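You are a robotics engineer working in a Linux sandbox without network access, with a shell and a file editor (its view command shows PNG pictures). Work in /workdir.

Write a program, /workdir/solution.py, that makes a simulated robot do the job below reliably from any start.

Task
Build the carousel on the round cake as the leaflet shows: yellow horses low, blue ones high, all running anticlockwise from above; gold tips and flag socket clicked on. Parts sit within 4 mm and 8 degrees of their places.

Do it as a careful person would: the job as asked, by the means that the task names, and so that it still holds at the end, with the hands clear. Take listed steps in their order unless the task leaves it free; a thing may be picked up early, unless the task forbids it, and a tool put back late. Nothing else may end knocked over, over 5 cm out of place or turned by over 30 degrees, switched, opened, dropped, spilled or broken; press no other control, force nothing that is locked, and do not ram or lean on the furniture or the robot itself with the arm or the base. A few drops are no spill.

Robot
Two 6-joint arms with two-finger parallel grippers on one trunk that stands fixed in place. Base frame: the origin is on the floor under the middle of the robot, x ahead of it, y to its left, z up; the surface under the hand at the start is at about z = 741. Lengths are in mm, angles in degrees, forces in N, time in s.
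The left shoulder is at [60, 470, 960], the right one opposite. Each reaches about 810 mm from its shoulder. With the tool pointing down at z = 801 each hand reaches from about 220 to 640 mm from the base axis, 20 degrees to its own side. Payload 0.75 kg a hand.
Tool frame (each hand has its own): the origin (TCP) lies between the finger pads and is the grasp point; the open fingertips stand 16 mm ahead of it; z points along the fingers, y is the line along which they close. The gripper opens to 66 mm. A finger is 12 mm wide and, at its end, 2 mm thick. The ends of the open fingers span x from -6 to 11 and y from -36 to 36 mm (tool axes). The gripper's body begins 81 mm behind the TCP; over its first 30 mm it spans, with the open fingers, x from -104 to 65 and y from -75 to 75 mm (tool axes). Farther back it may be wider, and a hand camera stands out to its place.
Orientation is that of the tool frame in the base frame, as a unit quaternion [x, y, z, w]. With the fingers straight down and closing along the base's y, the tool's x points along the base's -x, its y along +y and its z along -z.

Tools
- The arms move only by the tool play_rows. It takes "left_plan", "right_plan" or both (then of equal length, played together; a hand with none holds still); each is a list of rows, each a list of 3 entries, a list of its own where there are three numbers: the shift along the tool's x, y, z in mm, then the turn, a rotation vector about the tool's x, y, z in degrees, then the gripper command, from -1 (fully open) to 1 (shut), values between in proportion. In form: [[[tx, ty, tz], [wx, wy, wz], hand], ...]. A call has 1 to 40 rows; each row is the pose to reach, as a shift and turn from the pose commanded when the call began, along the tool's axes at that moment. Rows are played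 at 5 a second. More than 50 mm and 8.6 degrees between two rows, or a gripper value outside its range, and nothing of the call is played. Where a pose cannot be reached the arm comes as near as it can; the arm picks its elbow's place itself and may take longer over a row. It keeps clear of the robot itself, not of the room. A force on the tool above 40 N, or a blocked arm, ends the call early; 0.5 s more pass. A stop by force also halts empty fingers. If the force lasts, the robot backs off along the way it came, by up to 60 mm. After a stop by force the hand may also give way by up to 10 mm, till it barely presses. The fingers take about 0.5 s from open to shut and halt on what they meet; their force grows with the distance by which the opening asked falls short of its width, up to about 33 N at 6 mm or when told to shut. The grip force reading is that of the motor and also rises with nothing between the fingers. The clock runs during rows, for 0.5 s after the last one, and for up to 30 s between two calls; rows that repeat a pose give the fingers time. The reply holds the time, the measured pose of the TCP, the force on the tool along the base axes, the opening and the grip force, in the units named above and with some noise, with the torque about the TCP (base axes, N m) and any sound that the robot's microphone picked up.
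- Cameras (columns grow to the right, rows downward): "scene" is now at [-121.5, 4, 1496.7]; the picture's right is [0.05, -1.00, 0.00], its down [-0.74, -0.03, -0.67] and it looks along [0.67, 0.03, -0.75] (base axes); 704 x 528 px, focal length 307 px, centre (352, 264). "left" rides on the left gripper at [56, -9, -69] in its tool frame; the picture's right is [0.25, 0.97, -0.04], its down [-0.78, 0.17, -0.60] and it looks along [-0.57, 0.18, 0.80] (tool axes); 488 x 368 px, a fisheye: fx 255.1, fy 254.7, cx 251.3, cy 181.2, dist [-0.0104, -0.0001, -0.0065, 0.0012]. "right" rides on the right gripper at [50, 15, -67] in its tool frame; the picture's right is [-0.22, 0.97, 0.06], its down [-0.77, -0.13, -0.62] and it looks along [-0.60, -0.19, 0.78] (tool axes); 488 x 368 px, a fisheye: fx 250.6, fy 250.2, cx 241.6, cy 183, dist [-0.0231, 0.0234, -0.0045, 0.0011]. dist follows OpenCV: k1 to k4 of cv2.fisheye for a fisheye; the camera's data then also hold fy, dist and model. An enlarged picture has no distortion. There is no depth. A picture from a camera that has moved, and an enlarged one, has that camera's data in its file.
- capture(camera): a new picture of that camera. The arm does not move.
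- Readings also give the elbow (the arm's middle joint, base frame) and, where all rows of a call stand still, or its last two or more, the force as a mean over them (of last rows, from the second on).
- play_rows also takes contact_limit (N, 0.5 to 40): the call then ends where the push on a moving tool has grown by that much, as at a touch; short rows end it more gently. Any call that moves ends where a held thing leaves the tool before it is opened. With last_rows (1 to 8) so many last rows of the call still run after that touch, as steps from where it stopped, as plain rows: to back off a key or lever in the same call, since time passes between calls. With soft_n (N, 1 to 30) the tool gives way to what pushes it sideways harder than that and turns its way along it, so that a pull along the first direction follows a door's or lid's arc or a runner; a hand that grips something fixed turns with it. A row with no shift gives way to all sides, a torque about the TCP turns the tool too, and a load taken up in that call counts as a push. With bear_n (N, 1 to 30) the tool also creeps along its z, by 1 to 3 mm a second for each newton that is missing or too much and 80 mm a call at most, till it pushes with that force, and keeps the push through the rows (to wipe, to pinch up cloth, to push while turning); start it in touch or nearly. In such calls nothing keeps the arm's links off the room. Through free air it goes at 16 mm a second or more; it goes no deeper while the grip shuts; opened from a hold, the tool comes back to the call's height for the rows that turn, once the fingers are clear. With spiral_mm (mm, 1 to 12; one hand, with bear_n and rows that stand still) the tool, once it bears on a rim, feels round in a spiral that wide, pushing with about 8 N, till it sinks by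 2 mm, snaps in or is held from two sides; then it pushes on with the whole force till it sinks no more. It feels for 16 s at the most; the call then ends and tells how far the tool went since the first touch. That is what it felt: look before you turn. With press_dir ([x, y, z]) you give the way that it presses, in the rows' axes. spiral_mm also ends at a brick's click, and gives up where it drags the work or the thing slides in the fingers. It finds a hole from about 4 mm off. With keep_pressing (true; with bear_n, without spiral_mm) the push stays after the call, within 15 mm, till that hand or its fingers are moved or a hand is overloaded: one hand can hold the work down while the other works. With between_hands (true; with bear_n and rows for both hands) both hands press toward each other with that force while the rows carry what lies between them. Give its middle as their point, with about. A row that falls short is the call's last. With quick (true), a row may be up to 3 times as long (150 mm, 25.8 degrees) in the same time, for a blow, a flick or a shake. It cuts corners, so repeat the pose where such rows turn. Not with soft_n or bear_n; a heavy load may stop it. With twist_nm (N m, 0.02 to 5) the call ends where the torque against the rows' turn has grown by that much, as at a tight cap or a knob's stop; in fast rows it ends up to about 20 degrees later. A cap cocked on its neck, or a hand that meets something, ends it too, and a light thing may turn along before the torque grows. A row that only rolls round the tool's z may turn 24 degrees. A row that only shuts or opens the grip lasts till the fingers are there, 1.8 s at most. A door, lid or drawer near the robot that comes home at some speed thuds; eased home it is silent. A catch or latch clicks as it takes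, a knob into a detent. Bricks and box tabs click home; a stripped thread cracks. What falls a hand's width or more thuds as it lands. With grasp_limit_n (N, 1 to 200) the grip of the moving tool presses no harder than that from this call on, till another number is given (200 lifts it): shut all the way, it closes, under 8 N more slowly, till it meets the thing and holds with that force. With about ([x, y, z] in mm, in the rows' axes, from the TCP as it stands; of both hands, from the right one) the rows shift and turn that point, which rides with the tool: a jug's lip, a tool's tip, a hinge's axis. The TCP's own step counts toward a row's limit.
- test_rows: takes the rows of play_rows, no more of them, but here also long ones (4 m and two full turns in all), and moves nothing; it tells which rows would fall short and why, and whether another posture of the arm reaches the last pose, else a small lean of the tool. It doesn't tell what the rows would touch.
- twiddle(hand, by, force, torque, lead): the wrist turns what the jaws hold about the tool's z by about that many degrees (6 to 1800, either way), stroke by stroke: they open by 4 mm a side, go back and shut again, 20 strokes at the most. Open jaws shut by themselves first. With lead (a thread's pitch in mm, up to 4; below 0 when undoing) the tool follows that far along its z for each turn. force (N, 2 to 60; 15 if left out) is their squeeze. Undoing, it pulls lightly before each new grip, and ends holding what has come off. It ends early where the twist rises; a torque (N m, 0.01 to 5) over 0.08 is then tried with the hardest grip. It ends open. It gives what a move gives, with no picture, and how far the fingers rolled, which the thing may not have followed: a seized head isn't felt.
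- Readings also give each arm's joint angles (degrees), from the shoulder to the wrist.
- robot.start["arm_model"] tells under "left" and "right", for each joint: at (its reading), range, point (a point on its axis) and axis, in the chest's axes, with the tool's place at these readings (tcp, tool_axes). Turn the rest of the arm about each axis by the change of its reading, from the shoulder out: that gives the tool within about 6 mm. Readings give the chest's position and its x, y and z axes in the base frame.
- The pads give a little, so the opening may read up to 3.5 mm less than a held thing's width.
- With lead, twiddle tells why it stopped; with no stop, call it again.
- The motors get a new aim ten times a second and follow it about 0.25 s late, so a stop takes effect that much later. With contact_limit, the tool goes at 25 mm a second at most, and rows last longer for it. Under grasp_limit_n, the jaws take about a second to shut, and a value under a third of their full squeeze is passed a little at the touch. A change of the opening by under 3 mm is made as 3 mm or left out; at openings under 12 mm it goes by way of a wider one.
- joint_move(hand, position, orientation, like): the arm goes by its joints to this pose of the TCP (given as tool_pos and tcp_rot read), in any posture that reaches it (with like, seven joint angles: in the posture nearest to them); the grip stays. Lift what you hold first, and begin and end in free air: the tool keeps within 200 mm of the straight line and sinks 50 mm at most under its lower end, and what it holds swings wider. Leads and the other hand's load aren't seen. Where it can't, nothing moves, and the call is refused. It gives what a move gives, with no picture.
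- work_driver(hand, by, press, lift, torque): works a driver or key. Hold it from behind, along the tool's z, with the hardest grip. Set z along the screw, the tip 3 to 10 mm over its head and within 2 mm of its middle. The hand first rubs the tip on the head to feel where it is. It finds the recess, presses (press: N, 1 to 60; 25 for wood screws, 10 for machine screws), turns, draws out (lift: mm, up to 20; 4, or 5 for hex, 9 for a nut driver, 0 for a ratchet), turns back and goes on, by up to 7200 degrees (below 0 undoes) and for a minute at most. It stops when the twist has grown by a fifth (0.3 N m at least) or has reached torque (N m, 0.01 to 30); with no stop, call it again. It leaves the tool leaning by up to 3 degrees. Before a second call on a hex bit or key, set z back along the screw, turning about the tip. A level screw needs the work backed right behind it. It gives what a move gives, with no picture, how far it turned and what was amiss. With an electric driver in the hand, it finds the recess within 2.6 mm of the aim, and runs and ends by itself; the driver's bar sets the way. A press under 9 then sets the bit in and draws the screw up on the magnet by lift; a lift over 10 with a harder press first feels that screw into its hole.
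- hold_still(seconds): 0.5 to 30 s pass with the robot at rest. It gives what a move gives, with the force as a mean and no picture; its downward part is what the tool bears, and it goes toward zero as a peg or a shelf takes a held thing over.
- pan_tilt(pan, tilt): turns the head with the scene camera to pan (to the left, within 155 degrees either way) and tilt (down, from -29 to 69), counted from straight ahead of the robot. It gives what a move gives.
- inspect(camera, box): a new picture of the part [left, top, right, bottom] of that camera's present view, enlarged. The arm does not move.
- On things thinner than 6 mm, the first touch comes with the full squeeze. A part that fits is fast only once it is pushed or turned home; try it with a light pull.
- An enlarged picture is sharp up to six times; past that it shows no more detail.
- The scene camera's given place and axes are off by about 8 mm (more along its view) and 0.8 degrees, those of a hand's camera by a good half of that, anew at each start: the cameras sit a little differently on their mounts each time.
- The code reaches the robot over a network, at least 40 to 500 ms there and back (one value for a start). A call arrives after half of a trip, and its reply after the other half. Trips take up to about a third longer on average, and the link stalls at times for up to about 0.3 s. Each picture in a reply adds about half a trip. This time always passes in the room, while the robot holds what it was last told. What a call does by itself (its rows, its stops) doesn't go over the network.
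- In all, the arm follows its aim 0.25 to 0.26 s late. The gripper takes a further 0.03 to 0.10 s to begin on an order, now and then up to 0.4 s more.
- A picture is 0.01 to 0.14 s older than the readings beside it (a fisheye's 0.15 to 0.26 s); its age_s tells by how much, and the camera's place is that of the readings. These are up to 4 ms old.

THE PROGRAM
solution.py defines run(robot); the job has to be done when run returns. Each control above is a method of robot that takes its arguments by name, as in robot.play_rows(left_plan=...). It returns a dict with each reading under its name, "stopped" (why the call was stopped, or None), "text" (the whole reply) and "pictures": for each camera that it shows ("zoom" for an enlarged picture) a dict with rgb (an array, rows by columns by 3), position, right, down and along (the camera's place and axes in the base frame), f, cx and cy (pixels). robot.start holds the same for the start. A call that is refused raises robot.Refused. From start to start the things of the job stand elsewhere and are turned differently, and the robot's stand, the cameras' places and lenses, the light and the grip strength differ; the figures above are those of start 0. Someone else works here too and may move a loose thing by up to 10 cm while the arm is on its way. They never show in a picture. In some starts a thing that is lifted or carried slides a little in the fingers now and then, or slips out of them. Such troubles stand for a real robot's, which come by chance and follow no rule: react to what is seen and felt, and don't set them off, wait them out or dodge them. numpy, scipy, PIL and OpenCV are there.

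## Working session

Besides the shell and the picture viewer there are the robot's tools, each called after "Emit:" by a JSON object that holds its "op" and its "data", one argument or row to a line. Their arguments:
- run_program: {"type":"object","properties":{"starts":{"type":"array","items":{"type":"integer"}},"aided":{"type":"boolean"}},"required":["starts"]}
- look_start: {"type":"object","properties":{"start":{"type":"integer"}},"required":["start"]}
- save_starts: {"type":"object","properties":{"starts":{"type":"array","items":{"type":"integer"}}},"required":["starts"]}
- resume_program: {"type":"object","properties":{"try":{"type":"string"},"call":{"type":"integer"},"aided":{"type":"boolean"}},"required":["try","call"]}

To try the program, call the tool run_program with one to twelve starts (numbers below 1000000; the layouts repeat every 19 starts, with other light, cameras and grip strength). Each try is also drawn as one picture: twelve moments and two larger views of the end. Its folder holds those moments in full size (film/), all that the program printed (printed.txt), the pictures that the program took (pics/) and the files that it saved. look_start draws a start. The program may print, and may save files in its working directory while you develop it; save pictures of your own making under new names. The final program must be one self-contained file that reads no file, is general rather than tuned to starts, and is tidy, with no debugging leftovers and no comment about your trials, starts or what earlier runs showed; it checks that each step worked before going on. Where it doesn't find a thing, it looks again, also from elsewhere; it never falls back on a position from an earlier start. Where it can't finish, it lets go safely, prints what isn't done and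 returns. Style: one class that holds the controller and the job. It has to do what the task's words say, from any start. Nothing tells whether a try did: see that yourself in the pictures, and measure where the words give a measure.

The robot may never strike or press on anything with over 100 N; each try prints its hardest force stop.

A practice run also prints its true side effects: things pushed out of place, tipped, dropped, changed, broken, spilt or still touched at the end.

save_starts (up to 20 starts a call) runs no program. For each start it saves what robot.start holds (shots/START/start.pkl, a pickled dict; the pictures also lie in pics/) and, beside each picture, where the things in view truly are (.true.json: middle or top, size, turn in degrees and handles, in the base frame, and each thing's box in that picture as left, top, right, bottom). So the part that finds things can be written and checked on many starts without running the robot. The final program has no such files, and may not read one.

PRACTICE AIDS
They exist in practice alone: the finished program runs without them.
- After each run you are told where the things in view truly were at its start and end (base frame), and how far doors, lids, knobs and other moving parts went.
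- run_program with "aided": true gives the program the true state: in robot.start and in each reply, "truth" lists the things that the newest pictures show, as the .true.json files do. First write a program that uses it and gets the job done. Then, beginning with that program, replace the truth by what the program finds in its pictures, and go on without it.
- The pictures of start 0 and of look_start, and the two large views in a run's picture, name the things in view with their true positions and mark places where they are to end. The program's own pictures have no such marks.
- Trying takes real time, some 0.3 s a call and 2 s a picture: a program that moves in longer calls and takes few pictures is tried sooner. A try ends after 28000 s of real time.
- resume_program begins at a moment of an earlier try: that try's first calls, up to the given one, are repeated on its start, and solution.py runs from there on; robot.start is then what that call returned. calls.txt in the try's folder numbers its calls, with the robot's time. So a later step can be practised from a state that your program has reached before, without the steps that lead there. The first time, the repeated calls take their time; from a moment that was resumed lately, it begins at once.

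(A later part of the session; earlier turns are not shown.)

```bash
cd /workdir; cat src/m_ctl.py src/n_travel.py
```

```text
class Carousel:
    """The controller of both arms, and the job."""

    def __init__(self, robot):
        self.robot = robot
        self.arms = [Record(hand=hand, flaws=np.zeros(len(FLAW_SPREAD)), trim=np.zeros(6), friction=0.9 * FRICTION,
                            bias=np.zeros(6), grip=-1.0, held=None, grasp=None, hold=None) for hand in HANDS]
        self.lenses = dict(robot.start["pictures"])
        self.balance = dict.fromkeys(self.lenses, 1.0)
        self.scale, self.clicked, self.setbacks, self.last_hold = 1.02, False, 0, Record(cost=0)
        self.parts, self.lost, self.seats = [], [], []
        self.take_readings(robot.start)
        for arm in self.arms:
            arm.mount = inv(arm.T) @ camera_pose(self.lenses[arm.hand])

    # ------------------------------------------------------------ moving

    def take_readings(self, reply):
        """Notes where the arms are; the joint angles are sharpened with the reading of the tool's pose."""
        self.reply = reply
        self.clicked |= any(sound in str(reply.get("heard")) for sound in ("snap", "click"))
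        weights = np.repeat([1 / 0.3, 1 / 0.07], 3)
        for arm in self.arms:
            q = np.delete(reply[f"{arm.hand}_joint angles"], 2) * JOINT_SIGN[arm.hand]
            T = pose(Rotation.from_quat(reply[f"{arm.hand}_tcp_rot"]).as_matrix(), reply[f"{arm.hand}_tool_pos"])
            J = jacobian(arm.hand, q) * weights[:, None]
            arm.q = q + np.linalg.solve(J.T @ J + np.eye(6) / 0.035 ** 2, J.T @ (weights * difference(T, tool_pose(arm.hand, q))))
            arm.T = nudged(true_pose(arm.hand, arm.q, arm.flaws), arm.bias)
            arm.opening = reply[f"{arm.hand}_grip_width"]
            if arm.held:
                arm.held.T = arm.T @ arm.grasp

    @staticmethod
    def reading_for(arm, T):
        """The joint readings at which the tool truly has the pose T."""
        q = joints_for(arm.hand, T) - arm.flaws[:6]
        for _ in range(3):
            J = jacobian(arm.hand, q)
            q = q + np.linalg.solve(J.T @ J + 0.002 * np.eye(6), J.T @ difference(T, true_pose(arm.hand, q, arm.flaws)))
        return q

    def play(self, arm, commands, **options):
        """Plays joint commands as rows, dividing the long ones."""
        path = [arm.command]
        for command in commands:
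            lengths = [(jacobian(arm.hand, q) @ (command - path[-1])).reshape(2, 3) for q in np.linspace(path[-1], command, 5)]
            path.extend(np.linspace(path[-1], command, int((norm(lengths, axis=2) / [36, 6.5]).max()) + 2)[1:])
        for first in range(1, len(path), 40):
            batch = path[first:first + 40]
            back = inv(tool_pose(arm.hand, arm.command))
            steps = [difference(back @ tool_pose(arm.hand, q), np.eye(4)) for q in batch]
            rows = [[step[:3].tolist(), step[3:].tolist(), arm.grip] for step in steps]
            self.take_readings(self.robot.play_rows(**{f"{arm.hand}_plan": rows}, **options))
            arm.command = arm.q if self.reply["stopped"] else batch[-1]
            if arm.held and arm.opening < 1:
                part, arm.held = arm.held, None
                self.lose(part)
                raise RuntimeError(f"the {part.kind} slipped out of the fingers")
            require(not self.reply["stopped"], self.reply["stopped"])

    @staticmethod
    def command_for(arm, q, direction):
        """The command that brings the joints to q against their sag and their friction."""
        return q - sag(arm.hand, q) + arm.trim + arm.friction * direction

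    def glide(self, arm, postures):
        """Runs through the postures without stopping."""
        commands = [self.command_for(arm, goal, np.clip((goal - q) / 0.1, -1, 1)) for q, goal in zip([arm.q, *postures], postures)]
        self.play(arm, commands + 2 * commands[-1:])

    def step(self, arm, T, learn=True, stride=6.0):
        """A straight move to the pose T. What is left over teaches the controller the joints' sag and friction."""
        way = difference(T, arm.T)
        count = max(2, int(max(norm(way[:3]) / stride, norm(way[3:]) / 3)) + 1)
        postures = [arm.q] + [self.reading_for(arm, nudged(nudged(arm.T, way * k / count), -arm.bias)) for k in range(1, count + 1)]
        commands = []
        for k, q in enumerate(postures[1:]):
            direction = np.clip((q - postures[max(k - 5, 0)]) / [0.05, 0.08, 0.14, 0.14, 0.14, 0.2], -1, 1)
            commands.append(self.command_for(arm, q, direction))
        self.play(arm, commands + 2 * commands[-1:])
        if learn:
            short = np.clip(postures[-1] - arm.q, -0.5, 0.5)
            arm.trim = np.clip(arm.trim + 0.2 * short, -0.6, 0.6)
            arm.friction = np.clip(arm.friction + 0.08 * short * direction, 0.5 * FRICTION, 1.5 * FRICTION)

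    def press(self, arm):
        """Pushes straight down, harder and harder until something clicks, and lets up again."""
        start, J, across = arm.q, jacobian(arm.hand, arm.q)[:3], np.zeros(2)
        for force in range(6, 34, 3):
            drift = J[:2] @ (arm.q - start)
            if self.clicked or norm(drift) > 8 or norm(self.reply[f"{arm.hand}_contact_force"]) > 35:
                break
            across = np.clip(across - 0.8 * drift, -5, 5)
            command = start - sag(arm.hand, start) + np.degrees([*across, -force] @ J) / 1000 / STIFFNESS
            self.play(arm, [(arm.command + command) / 2] + [command] * 3)
        self.play(arm, np.linspace(arm.command, arm.q - sag(arm.hand, arm.q), 5))

    def park(self, arm):
        T = tool_pose(arm.hand, PARKED)
        self.take_readings(self.robot.joint_move(
            hand=arm.hand, position=T[:3, 3].tolist(), orientation=Rotation.from_matrix(T[:3, :3]).as_quat().tolist(),
            like=np.insert(PARKED * JOINT_SIGN[arm.hand], 2, 0).tolist()))
        arm.command = PARKED

    def open_to(self, arm, opening, **options):
        before, arm.grip = arm.grip, float(np.clip(1 - opening / 33, -1, 1))
        if arm.grip != before:
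            self.play(arm, [arm.command] * 4, **options)

    # ------------------------------------------------------------ cameras

    def camera(self, arm):
        return arm.T @ arm.mount if arm else self.scene_camera

    def shoot(self, arm, points, border):
        """An enlarged view of the points and so many mm around them, by an arm's camera or (None) the head's."""
        name, T = arm.hand if arm else "scene", self.camera(arm)
        lens = self.lenses[name]
        X = apply(inv(T), np.reshape(points, (-1, 3)))
        off_axis = np.arctan2(norm(X[:, :2], axis=1), X[:, 2])
        X, off_axis = X[off_axis < 1], off_axis[off_axis < 1]
        if len(X) == 0:
            return None
        pixels = [lens["cx"], lens["cy"]] + lens["f"] * unit(X[:, :2]) * (off_axis if arm else np.tan(off_axis))[:, None]
        pad = lens["f"] * border / norm(X, axis=1, keepdims=True)
        size, aspect = np.array(lens["rgb"].shape[1::-1]), np.array([1, 1] if arm else [4 / 3, 1])
        low, high = np.clip([(pixels - pad).min(0), (pixels + pad).max(0)], 0, size)
        half = aspect * np.clip(((high - low) / aspect).max(), size[0] / aspect[0] / 6, size[1] - 2) / 2
        middle = np.clip((low + high) / 2, half + 0.5, size - half - 0.5)
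        picture = self.robot.inspect(camera=name, box=np.r_[middle - half, middle + half].tolist())["pictures"]["zoom"]
        return make_view(picture, T, self.balance[name])

    def observe(self, eyes, bodies, freedoms, points, border):
        """Fits the bodies to new pictures of the points, and learns from them where the hands are.

        Gives the quality of each body's outline in each picture."""
        views = [self.shoot(eye, points, border) for eye in eyes]
        hands = [self.hand_body(arm) for arm in self.arms]
        freedoms = freedoms + [freedom([view], view.T, 0.3, 0) for eye, view in zip(eyes, views) if view and not eye]
        for arm, hand in zip(self.arms, hands):
            riders = [arm.held] + [view for eye, view in zip(eyes, views) if eye is arm]
            freedoms.append(freedom([hand, *filter(None, riders)], arm.T, 1.0, 0.25))
        pairs = [(view, body) for body in bodies for view in views if view]
        traces, _ = fit_outlines(pairs, freedoms, [self.cake, *self.boards, *self.pegs, *self.parts, *hands])
        for arm, hand in zip(self.arms, hands):
            arm.T, arm.bias = hand.T, difference(hand.T, true_pose(arm.hand, arm.q, arm.flaws))
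            if arm.held:
                arm.grasp = inv(arm.T) @ arm.held.T
        qualities = iter(trace.quality for trace in traces)
        return np.array([[next(qualities) if view else 0.0 for view in views] for _ in bodies])

    @staticmethod
    def looking(arm, target, azimuth, dip, distance, roll=0):
        """The tool pose from which the hand's camera sees the target clear of the fingers."""
        along = circle(np.cos(np.radians(dip)), -np.sin(np.radians(dip)), azimuth)
        axes = frame(along, -UP) @ turn("z", roll) @ frame([-0.35, 0, 0.94], [1, 0, 0]).T
        return shift(*target - distance * along) @ axes @ shift(*-arm.mount[:3, 3])

    # ------------------------------------------------------------ calibration

    def search_cake(self):
        """Tries the greenest spots on the table until one shows the cake's holes."""
        wide = make_view(self.robot.capture(camera="scene")["pictures"]["scene"], self.scene_camera)
        places = patch(330, 6) + [520, 0, 812]
        green = -band_mean(sample(wide.tones[..., 0], project(wide, places)), -6, 95, 6)
        peaks = green == ndimage.maximum_filter(green, 21)
        for place in places[peaks][np.argsort(-green[peaks])][:4]:
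            for border in (150, 190):
                sight = sight_cake(self.shoot(None, place - 10 * UP, border), shift(*place), self.scale)
                if sight:
                    return sight
        return None

    def set_balance(self, name, sight):
        """White balance from the cake's mint, where that is not overexposed."""
        near_side = bearing(apply(inv(sight.cake), sight.view.T[:3, 3])) + np.linspace(-50, 50, 60)
        mint = np.r_[circle(np.array([[30], [45], [78]]), 0.0, np.arange(0, 360, 6)), [circle(97, -46, near_side)]]
        rgb = sample(sight.view.rgb, project(sight.view, apply(sight.cake, mint * self.scale)))
        brightest = rgb.max(2)
        tones = np.median(tones_of(rgb[brightest <= max(250, np.percentile(brightest, 10))]), 0)
        self.balance[name] = self.balance[name] * np.exp([-0.26 - tones[0], 0, -0.02 - tones[1]])

    def sight_fingers(self, arm, opening):
        self.open_to(arm, opening)
        view = self.shoot(arm, apply(arm.T, [(2, -opening / 2, 8), (2, opening / 2, 8)]), 22)
        return view, Record(T=np.eye(4), pieces=finger_shape(arm.opening))

    @staticmethod
    def find_mount(arm, pairs):
        """Fits the camera's place on the hand to the fingers: each view makes a guess, and the fingertips in all views judge it."""
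        views = [view for view, _ in pairs]

        def fitted(some, start, mm):
            for view in views:
                view.T = start
            fit_outlines(some, [freedom(views, start, mm, 0.15)], [])
            traces = [trace_outline(view, fingers, [], [], False) for view, fingers in pairs]
            tips = np.concatenate([trace.weights[trace.points[:, 2] > -5] for trace in traces] + [[0]])
            return Record(mount=views[0].T, quality=tips.mean())

        guess = max((fitted([pair], arm.mount, mm) for pair, mm in product(pairs, (3, 6))), key=lambda fit: fit.quality)
        best = fitted(pairs, guess.mount, 0.2)
        require(best.quality > 0.6, f"the {arm.hand} camera does not see the fingers")
        arm.mount = best.mount
        return best.quality

    def solve_calibration(self, sights):
        """Finds the cake's pose and size, the head camera's pose and the arms' flaws that explain all sights."""
        count = len(FLAW_SPREAD)
        spread = np.r_[50, 50, 50, 10, 0.025, 6, 6, 6, 0.6, 0.6, 0.6, FLAW_SPREAD, FLAW_SPREAD]
        rough = shift(*sights[0].cake[:3, 3]) @ turn("z", bearing(sights[0].cake[:, 0]))

        def unpack(x):
            x = x * spread
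            return (nudged(rough, np.r_[x[:3], 0, 0, x[3]]), 1.02 + x[4], nudged(sights[0].view.T, x[5:11]),
                    dict(zip(HANDS, x[11:].reshape(2, count))))

        def misfit(sight, state, play=0):
            cake, scale, head, flaws = state
            arm = sight.arm
            T = true_pose(arm.hand, sight.q + play, flaws[arm.hand]) @ arm.mount if arm else head
            return (project(sight.view, apply(cake, sight.points * scale), T) - sight.pixels).ravel()

        def misfits(x):
            state = unpack(x)
            return np.concatenate([W @ misfit(sight, state) for W, sight in zip(whiteners, sights)] + [x])

        first, whiteners = unpack(np.zeros(len(spread))), []
        for sight in sights:
            J = np.array([misfit(sight, first, play) - misfit(sight, first) for play in np.diag(JOINT_PLAY)])
            whiteners.append(inv(np.linalg.cholesky(J.T @ J + 0.13 ** 2 * np.eye(J.shape[1]))))
        self.cake.T, self.scale, self.scene_camera, flaws = unpack(
            least_squares(misfits, np.zeros(len(spread)), loss="soft_l1", f_scale=3, ftol=1e-4).x)
        for arm in self.arms:
            arm.flaws = flaws[arm.hand]
        self.take_readings(self.reply)

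    def calibrate(self):
        """Looks at the cake with the head and, from many postures, with each hand."""
        for arm in self.arms:
            self.park(arm)
        for pan, tilt in ((0, 50), (6, 46), (-6, 54)):
            self.robot.pan_tilt(pan=pan, tilt=tilt)
            self.scene_camera = camera_pose(self.robot.capture(camera="scene")["pictures"]["scene"])
            sights = [self.search_cake()]
            if sights[0]:
                break
        else:
            raise RuntimeError("the cake was not found")
        sights[0].arm = None
        self.set_balance("scene", sights[0])
        self.cake = Record(T=shift(*sights[0].cake[:3, 3]) @ turn("z", bearing(sights[0].cake[:, 0])))
        middle = self.cake.T[:3, 3]
        for arm, side in zip(self.arms, (-1, 1)):
            fingers, before = [], len(sights)
            for swing, dip, distance, roll in CALIBRATION_VIEWS:
                T = self.looking(arm, middle, bearing(middle - SHOULDER[arm.hand]) + side * swing, dip, distance, side * roll)
                q = joints_for(arm.hand, T)
                if joint_room(q) < 0:
                    continue
                self.glide(arm, [q])
                fingers.append(self.sight_fingers(arm, (20, 66, 40)[len(fingers) % 3]))
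                self.open_to(arm, 66)
                sight = sight_cake(self.shoot(arm, middle - 20 * UP, 145), self.cake.T, self.scale)
                if sight:
                    sight.arm, sight.q = arm, arm.q
                    sights.append(sight)
            require(len(sights) >= before + 4, f"the {arm.hand} camera does not see the cake")
            self.find_mount(arm, fingers)
            self.set_balance(arm.hand, sights[before])
            self.glide(arm, [PARKED])
        self.solve_calibration(sights)

    # ------------------------------------------------------------ travelling

    def hand_body(self, arm):
        return Record(T=arm.T, pieces=finger_shape(arm.opening) + arm.palm)

    def finger_points(self, opening):
        one = self.finger_skin + [0, opening / 2, 0]
        return np.r_[one, one * [1, -1, 1]]

    def other(self, arm):
        return self.arms[arm is self.arms[0]]

    def space(self, left_out=(), for_fingers=False):
        """The maps of free space, leaving out what is held and the given parts. Fingers may come close to the ground."""
        things = without(self.parts + self.pegs, *left_out, *(arm.held for arm in self.arms))
        if for_fingers:
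            return np.maximum(with_margins(height_map(things, 0)), self.ground[..., None] - 1.5)
        return with_margins(height_map(things, self.ground))

    def arm_points(self, arm, q):
        _, elbow, wrist, _ = links(arm.hand, q)
        return np.r_[apply(true_pose(arm.hand, q, arm.flaws), self.moving_points(arm)[::13]), np.linspace(elbow[:3, 3], wrist[:3, 3], 10)]

    def gap_between_arms(self, arm, q, other_q):
        return cdist(self.arm_points(arm, q), self.arm_points(self.other(arm), other_q)).min()

    def moving_points(self, arm):
        """The skin of the hand and of what it holds, in the tool's frame."""
        points = np.r_[arm.palm_skin, self.finger_points(arm.opening)]
        return np.r_[points, apply(arm.grasp, self.skins[arm.held.kind])] if arm.held else points

    def route(self, arm, goal):
        """Postures that lead to the goal: up as far as needed, across, and down."""
        maps, points, other = self.space(), self.moving_points(arm), self.other(arm).q
        least_gap = min(ARM_GAP, self.gap_between_arms(arm, arm.q, other)) - 8

        def room(q):
            return clearance(maps, apply(true_pose(arm.hand, q, arm.flaws), points))

        def apart(q):
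            return self.gap_between_arms(arm, q, other) > least_gap

        def ladder(q, slant):
            rungs, T = [q], tool_pose(arm.hand, q)
            direction = unit(UP + slant[0] * circle(-1, 0, q[0]) + slant[1] * circle(1, 0, q[0] + 90))
            for height in range(20, 300, 20):
                rung = joints_for(arm.hand, within_reach(arm.hand, shift(*height * direction) @ T))
                rung = np.clip(rung, np.minimum(JOINT_LOW, q), np.maximum(JOINT_HIGH, q))
                if abs(rung - rungs[-1]).max() > 30 or room(rung) < min(room(q), 6) or not apart(rung):
                    break
                rungs.append(rung)
            return rungs

        for slant in [(0, 0), (1, 0), (0.5, 1), (0.5, -1), (4, 0)] if apart(goal) else []:
            up, down = ladder(arm.q, slant), ladder(goal, slant)
            choices = sorted(product(range(len(up)), range(len(down))), key=sum)
            for margin, by_way_of, (i, j) in product((13.5, 9), ([], [PARKED]), choices):
                corners = [up[i], *by_way_of, down[j]]
                way = np.concatenate([np.linspace(a, b, int(max(abs(b - a) / [1.2, 1.2, 1.5, 4, 4, 6])) + 2)
                                      for a, b in zip(corners, corners[1:])])
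                if all(room(q) >= margin for q in [*corners, *way[::6], *way]) and all(map(apart, way[::2])):
                    return up[1:i + 1] + by_way_of + down[j::-1]
        return None

    def travel(self, arm, goal):
        arm.bias = np.zeros(6)
        way = self.route(arm, goal)
        require(way, f"the {arm.hand} arm found no free way")
        self.glide(arm, way)
        require(abs(arm.q - goal).max() < 4, f"the {arm.hand} arm did not arrive")

    def withdraw(self, arm):
        """Lifts the hand straight up until it is clear of everything."""
        maps, points = self.space(), apply(arm.T, self.moving_points(arm))
        rise = 0
        while clearance(maps, points + rise * UP) < 9 and joint_room(joints_for(arm.hand, shift(z=rise + 5) @ arm.T)) > -3:
            rise += 5
        if rise:
            self.step(arm, shift(z=rise) @ arm.T, learn=False, stride=8)

    def clear_hands(self):
        """Takes both arms out of the work and out of the head's view."""
        for arm in self.arms:
            self.withdraw(arm)
        for arm in sorted(self.arms, key=lambda arm: self.route(arm, PARKED) is None):
            if arm.command is not PARKED:
                way = self.route(arm, PARKED)
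                require(way, f"the {arm.hand} arm found no way back")
                arm.bias = np.zeros(6)
                self.glide(arm, way)
                self.park(arm)

    def build_models(self):
        self.shapes = {kind: resized(pieces, self.scale) for kind, pieces in SHAPES.items()}
        self.skins = {kind: skin(pieces, 4) for kind, pieces in self.shapes.items()}
        self.middles = {kind: (points.min(0) + points.max(0)) / 2 for kind, points in self.skins.items()}
        self.holds = {kind: holds_of(kind, self.scale) for kind in KIT}
        self.finger_skin = skin(finger_shape(0)[1:], 5)
        for arm in self.arms:
            arm.palm = palm_shape(arm.mount)
            arm.palm_skin = skin(arm.palm, 8)
        self.cake.pieces = resized(CAKE_SHAPE, self.scale)
        self.table = self.cake.T[2, 3] - CAKE_HEIGHT * self.scale
```

```bash
cd /workdir; cat src/p_plan.py src/f_holds.py src/c_shapes.py
```

```text
    # ------------------------------------------------------------ planning

    def height(self, kind):
        return 2 * self.middles[kind][2]

    def list_seats(self):
        """The places of all parts in the leaflet's order; each rests on or in the guide."""
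        def seat(kind, guide, T, z, entry):
            return Record(kind=kind, guide=guide, T=T @ shift(z=z), entry=entry - z, part=None)

        def hole(T, *pieces):
            return Record(part=Record(T=T, pieces=resized(pieces, self.scale)))

        centre = self.cake.T
        spots = [centre @ turn("z", 90 * k) @ shift(POLE_CIRCLE * self.scale) @ turn("z", 90) for k in range(4)]
        spots.sort(key=lambda T: -norm(T[:3, 3] - SHOULDER["left"]))
        # The flag points 45 degrees clockwise of a blue horse; either pair may be blue, so it is laid toward the right arm.
        toward = [pose(T[:3, :3], centre[:3, 3]) @ turn("z", -90) for T in spots]
        first = max((0, 1), key=lambda k: abs((toward[k] @ turn("z", -45))[:3, 0] @ (centre[:3, 3] - SHOULDER["right"])))
        blue, to_blue = (first, 3 - first), toward[first]
        pole_top = self.height("pole") - HOLE_DEPTH * self.scale
        pin_top = self.height("column") - HOLE_DEPTH * self.scale
        level = CANOPY_LEVEL * self.scale
        column = seat("column", hole(centre, bore(7.95, 0)), centre, -HOLE_DEPTH * self.scale, 0)
        poles = [seat("pole", hole(T, bore(3.15, 0), bore(5.8, 0, "white")), T, -HOLE_DEPTH * self.scale, 0) for T in spots]
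        spacers = [seat("tall spacer" if k in blue else "short spacer", poles[k], spots[k], 0, pole_top) for k in range(4)]
        horses = [seat("blue horse" if k in blue else "yellow horse", poles[k], spots[k], self.height(spacers[k].kind), pole_top)
                  for k in sorted(range(4), key=blue.count)]
        canopy = seat("canopy", column, to_blue, level, pin_top)
        tips = [seat("tip", pole, T, pole_top - TIP_DEPTH * self.scale, pole_top) for pole, T in zip(poles, spots)]
        socket = seat("socket", column, centre, level + self.height("canopy"), pin_top)
        top = level + self.height("canopy") + self.height("socket")
        flag = seat("flag", socket, to_blue @ turn("z", -45), top - FLAG_DEPTH * self.scale, top)
        self.seats = [column, *poles, *spacers, *horses, canopy, *tips, socket, flag]

    def ease(self, arm, T, hold, site):
        """The cost of having the open hand at the pose T: the less room, the more."""
        room = joint_room(joints_for(arm.hand, T)) if T[2, 2] < 0.1 and abs(T[2, 1]) < 0.3 else -1
        if room < 0:
            return np.inf
        palm = clearance(site.maps.palm, apply(T, arm.palm_skin))
        if palm < 4.5:
            return np.inf
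        fingers = clearance(site.maps.fingers, apply(T, np.r_[self.finger_points(hold.width), self.finger_points(hold.width + 10)]))
        room = min(room, joint_room(joints_for(arm.hand, shift(z=site.rise) @ T)))
        if fingers < 1.5 or room < 0:
            return np.inf
        return 5 / fingers + 12 / palm + 10 / (room + 3)

    def maps(self, *touched):
        return Record(palm=self.space(), fingers=self.space(touched, True))

    def site_of_part(self, part, maps=None):
        """A site is where a hand takes or leaves a part: in any of the poses, coming down from so far above."""
        return Record(poses=alike_poses(part.kind, part.T, self.height(part.kind)), rise=HOVER, drops=(0,),
                      maps=maps or self.maps(part), mark=self.middle(part), blind_cost=4)

    def site_of_seat(self, seat):
        """What slides freely into its seat may be let go early; what is pressed has to be seen well."""
        poses = alike_poses(seat.kind, seat.T, 0) + [seat.T @ turn("z", 180)] * (seat.kind == "flag")
        drops = np.arange(0, seat.entry - 12, 6) if seat.kind.split()[-1] in ("pole", "spacer", "horse") else (0,)
        return Record(poses=poses, rise=seat.entry + 15, drops=drops, maps=self.maps(seat.guide.part),
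                      mark=self.top_of(seat.guide.part), blind_cost=20 if seat.kind in CLICKED else 7)

    def is_blind(self, arm, T, site):
        """Whether something hides the site's mark from the hand's camera, on the way down to the pose T."""
        eye = (shift(z=site.rise - 15) @ T @ arm.mount)[:3, 3]
        return clearance(site.maps.fingers, np.linspace(site.mark, eye, 30)[6:]) < 3

    def best_reach(self, arm, hold, site):
        """The cheapest of a site's poses for this hold: its cost, the pose, and how far above it the hand has to stop."""
        best = Record(arm=arm, hold=hold, cost=np.inf)
        for T in site.poses:
            if self.ease(arm, shift(z=site.drops[-1]) @ T @ hold.T, hold, site) < best.cost:
                for drop in site.drops:
                    cost = drop / 10 + (drop / 40) ** 3
                    if cost > best.cost:
                        break
                    cost += self.ease(arm, shift(z=drop) @ T @ hold.T, hold, site)
                    blind = cost < best.cost and self.is_blind(arm, T @ hold.T, site)
                    if cost + blind * site.blind_cost < best.cost:
                        best.cost, best.T, best.drop, best.blind = cost + blind * site.blind_cost, T, drop, blind
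        best.cost += hold.cost / 2
        return best

    def reaches(self, kind, site):
        """For each arm and each hold, the best way to reach a part at the site."""
        return [self.best_reach(arm, hold, site) for arm in self.arms for hold in self.holds[kind]]

    def costs(self, kind, sites):
        return np.array([[reach.cost for reach in self.reaches(kind, site)] for site in sites])

    def free_spots(self, part):
        """Roomy level spots on the boards and on the table between them, rather those that both arms reach.

        Spots along the edges of the boards are added, since there a hand can come in low."""
        heights = height_map(without(self.parts, part) + self.pegs + self.lost[-3:], self.ground)
        corners = np.concatenate([cells_of(apply(board.T, board.pieces[0].points)) for board in self.boards])
        between = cv2.fillConvexPoly(np.zeros(MAP_SIZE, np.uint8), cv2.convexHull(np.int32(corners[:, ::-1])), 1)
        level = (heights < np.minimum(self.floor, self.levels[-1]) + 0.5) & (ndimage.morphological_gradient(heights, 3) < 0.5)
        room = ndimage.distance_transform_edt(level) * CELL * between
        places = np.moveaxis(np.indices(MAP_SIZE), 0, -1) * CELL + MAP_CORNER
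        far = np.max([norm(places - shoulder[:2], axis=2) for shoulder in SHOULDER.values()], 0)
        merit = (np.minimum(room, 25 if is_round(part.kind) else 45) + 60 - far / 25) * (room > 14)
        spots = []
        while len(spots) < 8 and merit.max() > 0:
            cell = np.unravel_index(merit.argmax(), merit.shape)
            spots.append(np.r_[places[cell], self.floor[cell]])
            merit[norm(places - places[cell], axis=2) < 70] = 0
        rim = (BOARD_SHAPE[0].points.max(0) * self.scale - [15, 15, 0]) * np.clip(circle(1.5, 0, range(0, 360, 30)), -1, 1)
        edges = np.concatenate([apply(board.T, rim) for board in self.boards])
        return spots + [spot for spot in edges if room[tuple(cells_of(spot))] > 10 and self.height(part.kind) < 38]

    def stages(self, part, at_seat):
        """Sites at which a part can be put down for another hold, each with the cost of the way on to the seat.

        at_seat holds each hold's cost at the seat; the same with such stops on the way is given too."""
        maps, sites = self.maps(part), []
        rests = self.rests(part.kind, False, 20)
        if not rests or not is_upright(part.T):
            rests += self.rests(part.kind, True, 45)
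        for spot, rest in product(self.free_spots(part), rests):
            T = shift(*spot - apply(rest, self.middles[part.kind]) * [1, 1, 0]) @ rest
            points = apply(T, self.skins[part.kind]) + 0.5 * UP
            under = self.ground[tuple(cells_of(points + 4 * unit(points - spot)).T)]
            if np.ptp(under) < 1 and clearance(maps.fingers, points) >= 6:
                sites.append(self.site_of_part(self.new_part(part.kind, T), maps))
        if not sites:
            return [], at_seat
        costs, onward = self.costs(part.kind, sites), at_seat
        for _ in range(3):
            from_sites = (costs + onward).min(1) + 10
            onward = np.minimum(at_seat, (costs + from_sites[:, None]).min(0))
        for site, cost in zip(sites, from_sites):
            site.onward = cost
        return sites, onward

    def choose(self, seat):
        """The loose part for a seat and the way to take it, such that its fellows suit the other seats."""
        parts = self.loose(seat.kind)
        require(parts, f"no {seat.kind} was found")
        seats = [other for other in self.seats if other.kind == seat.kind and not other.part][:len(parts)]
        takes = [self.reaches(seat.kind, self.site_of_part(part)) for part in parts]
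        at_parts = np.array([[reach.cost for reach in row] for row in takes])
        at_seats = self.costs(seat.kind, map(self.site_of_seat, seats))
        k = linear_sum_assignment(np.minimum((at_seats[:, None] + at_parts).min(2), 60))[1][0]
        totals = at_parts[k] + at_seats[0]
        if totals.min() > 16:
            k = k if at_parts[k].min() < np.inf else at_parts.min(1).argmin()
            totals = at_parts[k] + self.stages(parts[k], at_seats[0])[1]
        require(totals.min() < np.inf, f"no hand can bring the {seat.kind} to its place")
        return parts[k], takes[k][totals.argmin()]

    def lookout(self, arm, target, radius, tool_poses, dip):
        """The posture from which a hand sees round the target best, past the other hand at these poses.

        After a setback the choice is varied. Gives None if there is no such posture."""
        worker, maps, chance = self.other(arm), self.space(), np.random.default_rng(self.setbacks)
        worker_postures = [joints_for(worker.hand, T) for T in tool_poses] + [worker.q]
        blockers = [part for part in self.parts if part is not worker.held and norm((part.T[:3, 3] - target)[:2]) > radius + 4]
        blockers += [Record(T=T, pieces=self.hand_body(worker).pieces) for T in tool_poses[:1]]
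        points = target + np.concatenate([circle(radius, z, range(0, 360, 60)) for z in (-4, 2, 8)])
        options = []
        for swing, slope, distance in product(range(-60, 61, 15), (12, 22, 32, 44, 56), radius + np.array([150, 190, 240, 300])):
            azimuth = bearing(target - SHOULDER[arm.hand]) + swing
            T = self.looking(arm, target, azimuth, slope, distance)
            q = joints_for(arm.hand, T)
            if joint_room(q) > 2:
                cost = abs(swing) / 150 + ((slope - dip) / 25) ** 2 + distance / 150 + min(self.setbacks, 3) * chance.random()
                cost += sum(4 * np.cos(np.radians(azimuth - bearing(target - (W @ worker.mount)[:3, 3]))) ** 4 for W in tool_poses[:1])
                options.append(Record(cost=cost, T=T, q=q))
        best = Record(cost=np.inf, q=None)
        for option in sorted(options, key=lambda option: option.cost):
            if (option.cost < best.cost and clearance(maps, apply(option.T, np.r_[arm.palm_skin, self.finger_points(66)])) > 10
                    and all(self.gap_between_arms(arm, option.q, q) > ARM_GAP for q in worker_postures)):
                option.cost += 8 * hidden((option.T @ arm.mount)[:3, 3], points, blockers).mean()
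                best = min(best, option, key=lambda choice: choice.cost)
        return best.q


# ---------------------------------------------------------------- how the parts are held, and where they go

PAD, FINGERTIP = shift(2.5, 0, 9), 16
TILTS = (-30, -15, 0, 15, 25, 32, 38, 44, 50, 55, 60, 66)
HORSE_HOLDS = [(x, z, 12.3, (0, 180)) for x, z in ((0, 22), (-10, 21), (12, 24))]
# Where the pads take a part: x, height, its width there, and the azimuths from which the fingers may come.
HOLDS = {"column": [(0, 108, 27, [0])], "pole": [(0, z, 5.7, [0]) for z in (112, 133)],
         "short spacer": [(0, 11, 16.2, [0])], "tall spacer": [(0, 25, 16.2, [0])],
         "yellow horse": HORSE_HOLDS, "blue horse": HORSE_HOLDS, "canopy": [(0, 37, 26.6, range(0, 360, 10))],
         "tip": [(0, 11, 15.1, [0])], "socket": [(0, 26, 17, [0])], "flag": [(0, 45, 4.5, (0, 180))]}
# The same for a part that lies on its side, and how far the fingertips may then reach past that point.
LYING_TILTS = (-75, -60, -45, 45, 60, 75, 90)
LYING_HORSE_HOLD = (-5, 19, 48, (90, 270), 4)
LYING_HOLDS = {"column": (0, 100, 27, [0], 7), "pole": (0, 95, 5.7, [0], 3), "short spacer": (0, 7, 16.2, [0], 6),
               "tall spacer": (0, 22, 16.2, [0], 6), "yellow horse": LYING_HORSE_HOLD, "blue horse": LYING_HORSE_HOLD,
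               "tip": (0, 7, 15.1, [0], 6), "socket": (0, 23, 17, [0], 7), "flag": (2, 43.2, 19, (90, 270), 2.5)}
CLICKED = ("tip", "socket")
SQUEEZE = {"canopy": 4.5, "tip": 40, "socket": 40}
HOVER = 45
HOLE_DEPTH, CANOPY_LEVEL, TIP_DEPTH, FLAG_DEPTH = 33.4, 91.4, 9.0, 13.0


def holds_of(kind, scale):
    """All ways to hold a part, each with the tool's pose in the part's frame."""
    def hold(x, z, width, azimuth, tilt, depth, cost):
        T = shift(x * scale, 0, z * scale) @ turn("z", azimuth) @ turn("y", 180 - tilt) @ shift(-PAD[0, 3], 0, depth - FINGERTIP)
        return Record(T=T, width=width * scale, tilt=tilt, cost=cost + ((tilt - 40) / 25) ** 2 / (1 + cost // 4))

    holds = [hold(x, z, width, azimuth, tilt, FINGERTIP - PAD[2, 3], 0.3 * rank)
             for rank, (x, z, width, azimuths) in enumerate(HOLDS[kind]) for azimuth, tilt in product(azimuths, TILTS)]
    if kind in LYING_HOLDS:
        x, z, width, azimuths, depth = LYING_HOLDS[kind]
        holds += [hold(x, z, width, azimuth, tilt, depth, 24) for azimuth, tilt in product(azimuths, LYING_TILTS)]
    return holds


def is_upright(T):
    return abs(T[2, 2]) > 0.9


def alike_poses(kind, T, height):
    """The poses in which a part looks the same as in T."""
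    either_way_up = kind.split()[-1] in ("pole", "spacer") and not is_upright(T)
    ends = [T] + [T @ shift(z=height) @ turn("x", 180)] * either_way_up
    return [end @ turn("z", yaw) for end in ends for yaw in range(0, 360, 180 if kind == "canopy" else 10 if is_round(kind) else 360)]


# ---------------------------------------------------------------- shapes: lists of coloured convex pieces

def solid(colour, points):
    hull = ConvexHull(points)
    return Record(colour=colour, points=hull.points[hull.vertices], planes=np.unique(hull.equations.round(4), axis=0))


def lathe(colour, *profile, sides=32):
    """A round piece from (radius, height) pairs."""
    return solid(colour, np.concatenate([circle(r, z, np.arange(sides) * 360 / sides) for r, z in profile]))


def slab(colour, thickness, *corners):
    """A flat upright piece from (x, height) pairs."""
    return solid(colour, [(x, side * thickness / 2, z) for x, z in corners for side in (-1, 1)])


def block(colour, xs, ys, zs):
    return solid(colour, list(product(xs, ys, zs)))


def bore(radius, place, colour="dark"):
    """The mouth of an upright hole, or a ring round it: it is seen from above and hides nothing."""
    return Record(colour=colour, points=circle(radius, 0.0, np.arange(0, 360, 15)) + place, planes=None)


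def resized(pieces, scale):
    return [Record(colour=p.colour, points=p.points * scale, planes=None if p.planes is None else p.planes * [1, 1, 1, scale])
            for p in pieces]


# Body, neck, head, ear, tail and legs, each between two discs (x, height, radius); the horse runs along x.
HORSE_LIMBS = [((-11.5, 17.9, 8.6), (10.5, 17.7, 8.5)), ((12, 22, 6.1), (18.7, 33.6, 4.9)), ((17.9, 36, 4), (26.6, 30.2, 4.1)),
               ((16, 39.2, 1.6), (15.3, 42.7, 1.5)), ((-18, 21.7, 2.7), (-25.6, 22.6, 2.7)), ((-25.6, 22.6, 2.7), (-28.5, 14, 2.7)),
               ((-13.2, 12, 2.7), (-17, 5.4, 2.8)), ((-17, 5.4, 2.7), (-23.7, 2.8, 2.8)),
               ((13.8, 13.5, 2.8), (20.9, 10.5, 2.9)), ((20.9, 10.5, 2.7), (21.9, 3.6, 2.7))]


def horse_shape(colour):
    limbs = [np.concatenate([circle(r, 0, np.arange(0, 360, 30))[:, :2] + (x, z) for x, z, r in discs]) for discs in HORSE_LIMBS]
    return [slab(colour, 12.3, *corners) for corners in limbs] + [lathe(colour, (6, 0), (6, 29)), bore(3.6, (0, 0, 28.5))]


def spacer_shape(colour, height):
    return [lathe(colour, (7.6, 0), (8.1, 0.5), (8.1, height - 0.5), (7.6, height)), bore(3.6, (0, 0, height - 0.5))]


SHAPES = {
    "column": [lathe("white", (6, 0), (7.6, 3), (7.6, 33.6)), lathe("striped", (13.5, 33.6), (13.5, 125)),
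               lathe("white", (3.8, 125), (3.8, 176), (2.2, 179.6))],
    "pole": [lathe("gold", (1.4, 0), (2.85, 2.8), (2.85, 139.7), (1.4, 142.5), sides=24)],
    "short spacer": spacer_shape("orange", 13.3),
    "tall spacer": spacer_shape("purple", 32.3),
    "yellow horse": horse_shape("yellow"),
    "blue horse": horse_shape("blue"),
    "canopy": [lathe("pink", (75.7, 0), (75.7, CANOPY_DISC), sides=48), lathe("striped", (49, CANOPY_DISC), (13.3, 26)),
               lathe("white", (13.3, 26), (13.3, 41.8)), bore(4.6, (0, 0, 41.5)), *[bore(4.2, ring + CANOPY_DISC * UP) for ring in RINGS]],
    "tip": [lathe("gold", (7.55, 0), (7.55, 7.8), (7.1, 12.3), (2.85, 16.15))],
    "socket": [lathe("gold", (12.35, 0), (12.35, 15.2)), lathe("gold", (8.5, 15.2), (8.5, 29.8), (8, 30.4)), bore(2.1, (0, 0, 29.9))],
    "flag": [lathe("white", (0.8, 0), (1.65, 2), (1.65, 33.3), sides=16),
             *[slab("red", 4.5, (-8.5, z), (12.9, z), (8.2, 43.3), (-8.5, 43.3)) for z in (33.2, 53.4)]],
}

FINGER = np.array([*product((-2.5, 7.5), (0, 1.8), [16]), *product((-29.7, 28.5), [7.4], [-60]), *product((-22.5, 21), [31.5], [-51]),
                   *product((-20, 20), (8, 31.5), [-81])])
HAND_BLOCKS = [((-20, 20), (-74, 74), (-102, -79)), ((-38, 22), (-32, 32), (-140, -88)),
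               ((-110, -38), (-22, 22), (-140, -99)), ((-25, 25), (-30, 30), (-225, -140))]


def finger_shape(opening):
    return [solid("glossy", (FINGER + [0, opening / 2, 0]) * [1, side, 1]) for side in (-1, 1)]


def palm_shape(mount):
    """The hand behind the fingers, and its small camera on a stalk."""
    y = 13 * np.sign(mount[1, 3])
    camera = apply(pose(mount[:3, :3], (53, y, -82)), list(product((-9, 9), repeat=3)))
    return [block("dark", *sides) for sides in HAND_BLOCKS + [((20, 48), (y - 5, y + 5), (-94, -80))]] + [solid("dark", camera)]


CAKE_SHAPE = [lathe("mint", (100, -CAKE_HEIGHT), (100, -1.5)), lathe("white", (116, -CAKE_HEIGHT), (116, 12 - CAKE_HEIGHT))]
STAND_SHAPE = [block("dark", (-100, 188), (-620, 620), (0, 838)),
               *[solid("dark", lathe("dark", (105, -900), (105, 60)).points + place) for place in SHOULDER.values()]]
# The hands stay out of the room beside the robot, and out of that behind the cake, where the leaflet leans.
SIDES_SHAPE = [block("dark", (-100, 1000), (690 * side, 900 * side), (0, 1400)) for side in (-1, 1)]
BACKDROP_SHAPE = [slab("dark", 660, (150, 0), (220, 320), (800, 320), (800, 0))]

BOARD_SHAPE = [block("wood", (-137.7, 137.7), (-114, 114), (-BOARD_HEIGHT, 0))]
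BOARD_ROWS = (-85.5, -28.5, 28.5, 85.5)
# Of the left and the right board: the holes that parts stand in, and the pegs (x, y, height).
BOARD_HOLES = ([("pole", 109.4, y) for y in BOARD_ROWS], [("column", -52.3, 80.7), ("flag", -52.3, -80.7)])
BOARD_PEGS = ([(38, y, 9) for y in BOARD_ROWS] + list(product((-34, -104.5), (-57, 57), [16])), [])
BOARD_HOLE_DEPTH = 19.2

# How many there are of each part; the large ones come first, since they explain most of a picture.
KIT = {"column": 1, "canopy": 1, "pole": 4, "flag": 1, "blue horse": 2, "yellow horse": 2, "socket": 1,
       "tall spacer": 2, "short spacer": 2, "tip": 4}
LOOKALIKES = {"short spacer": "tip", "tip": "short spacer"}


def is_round(kind):
    return "horse" not in kind and kind != "flag"
```

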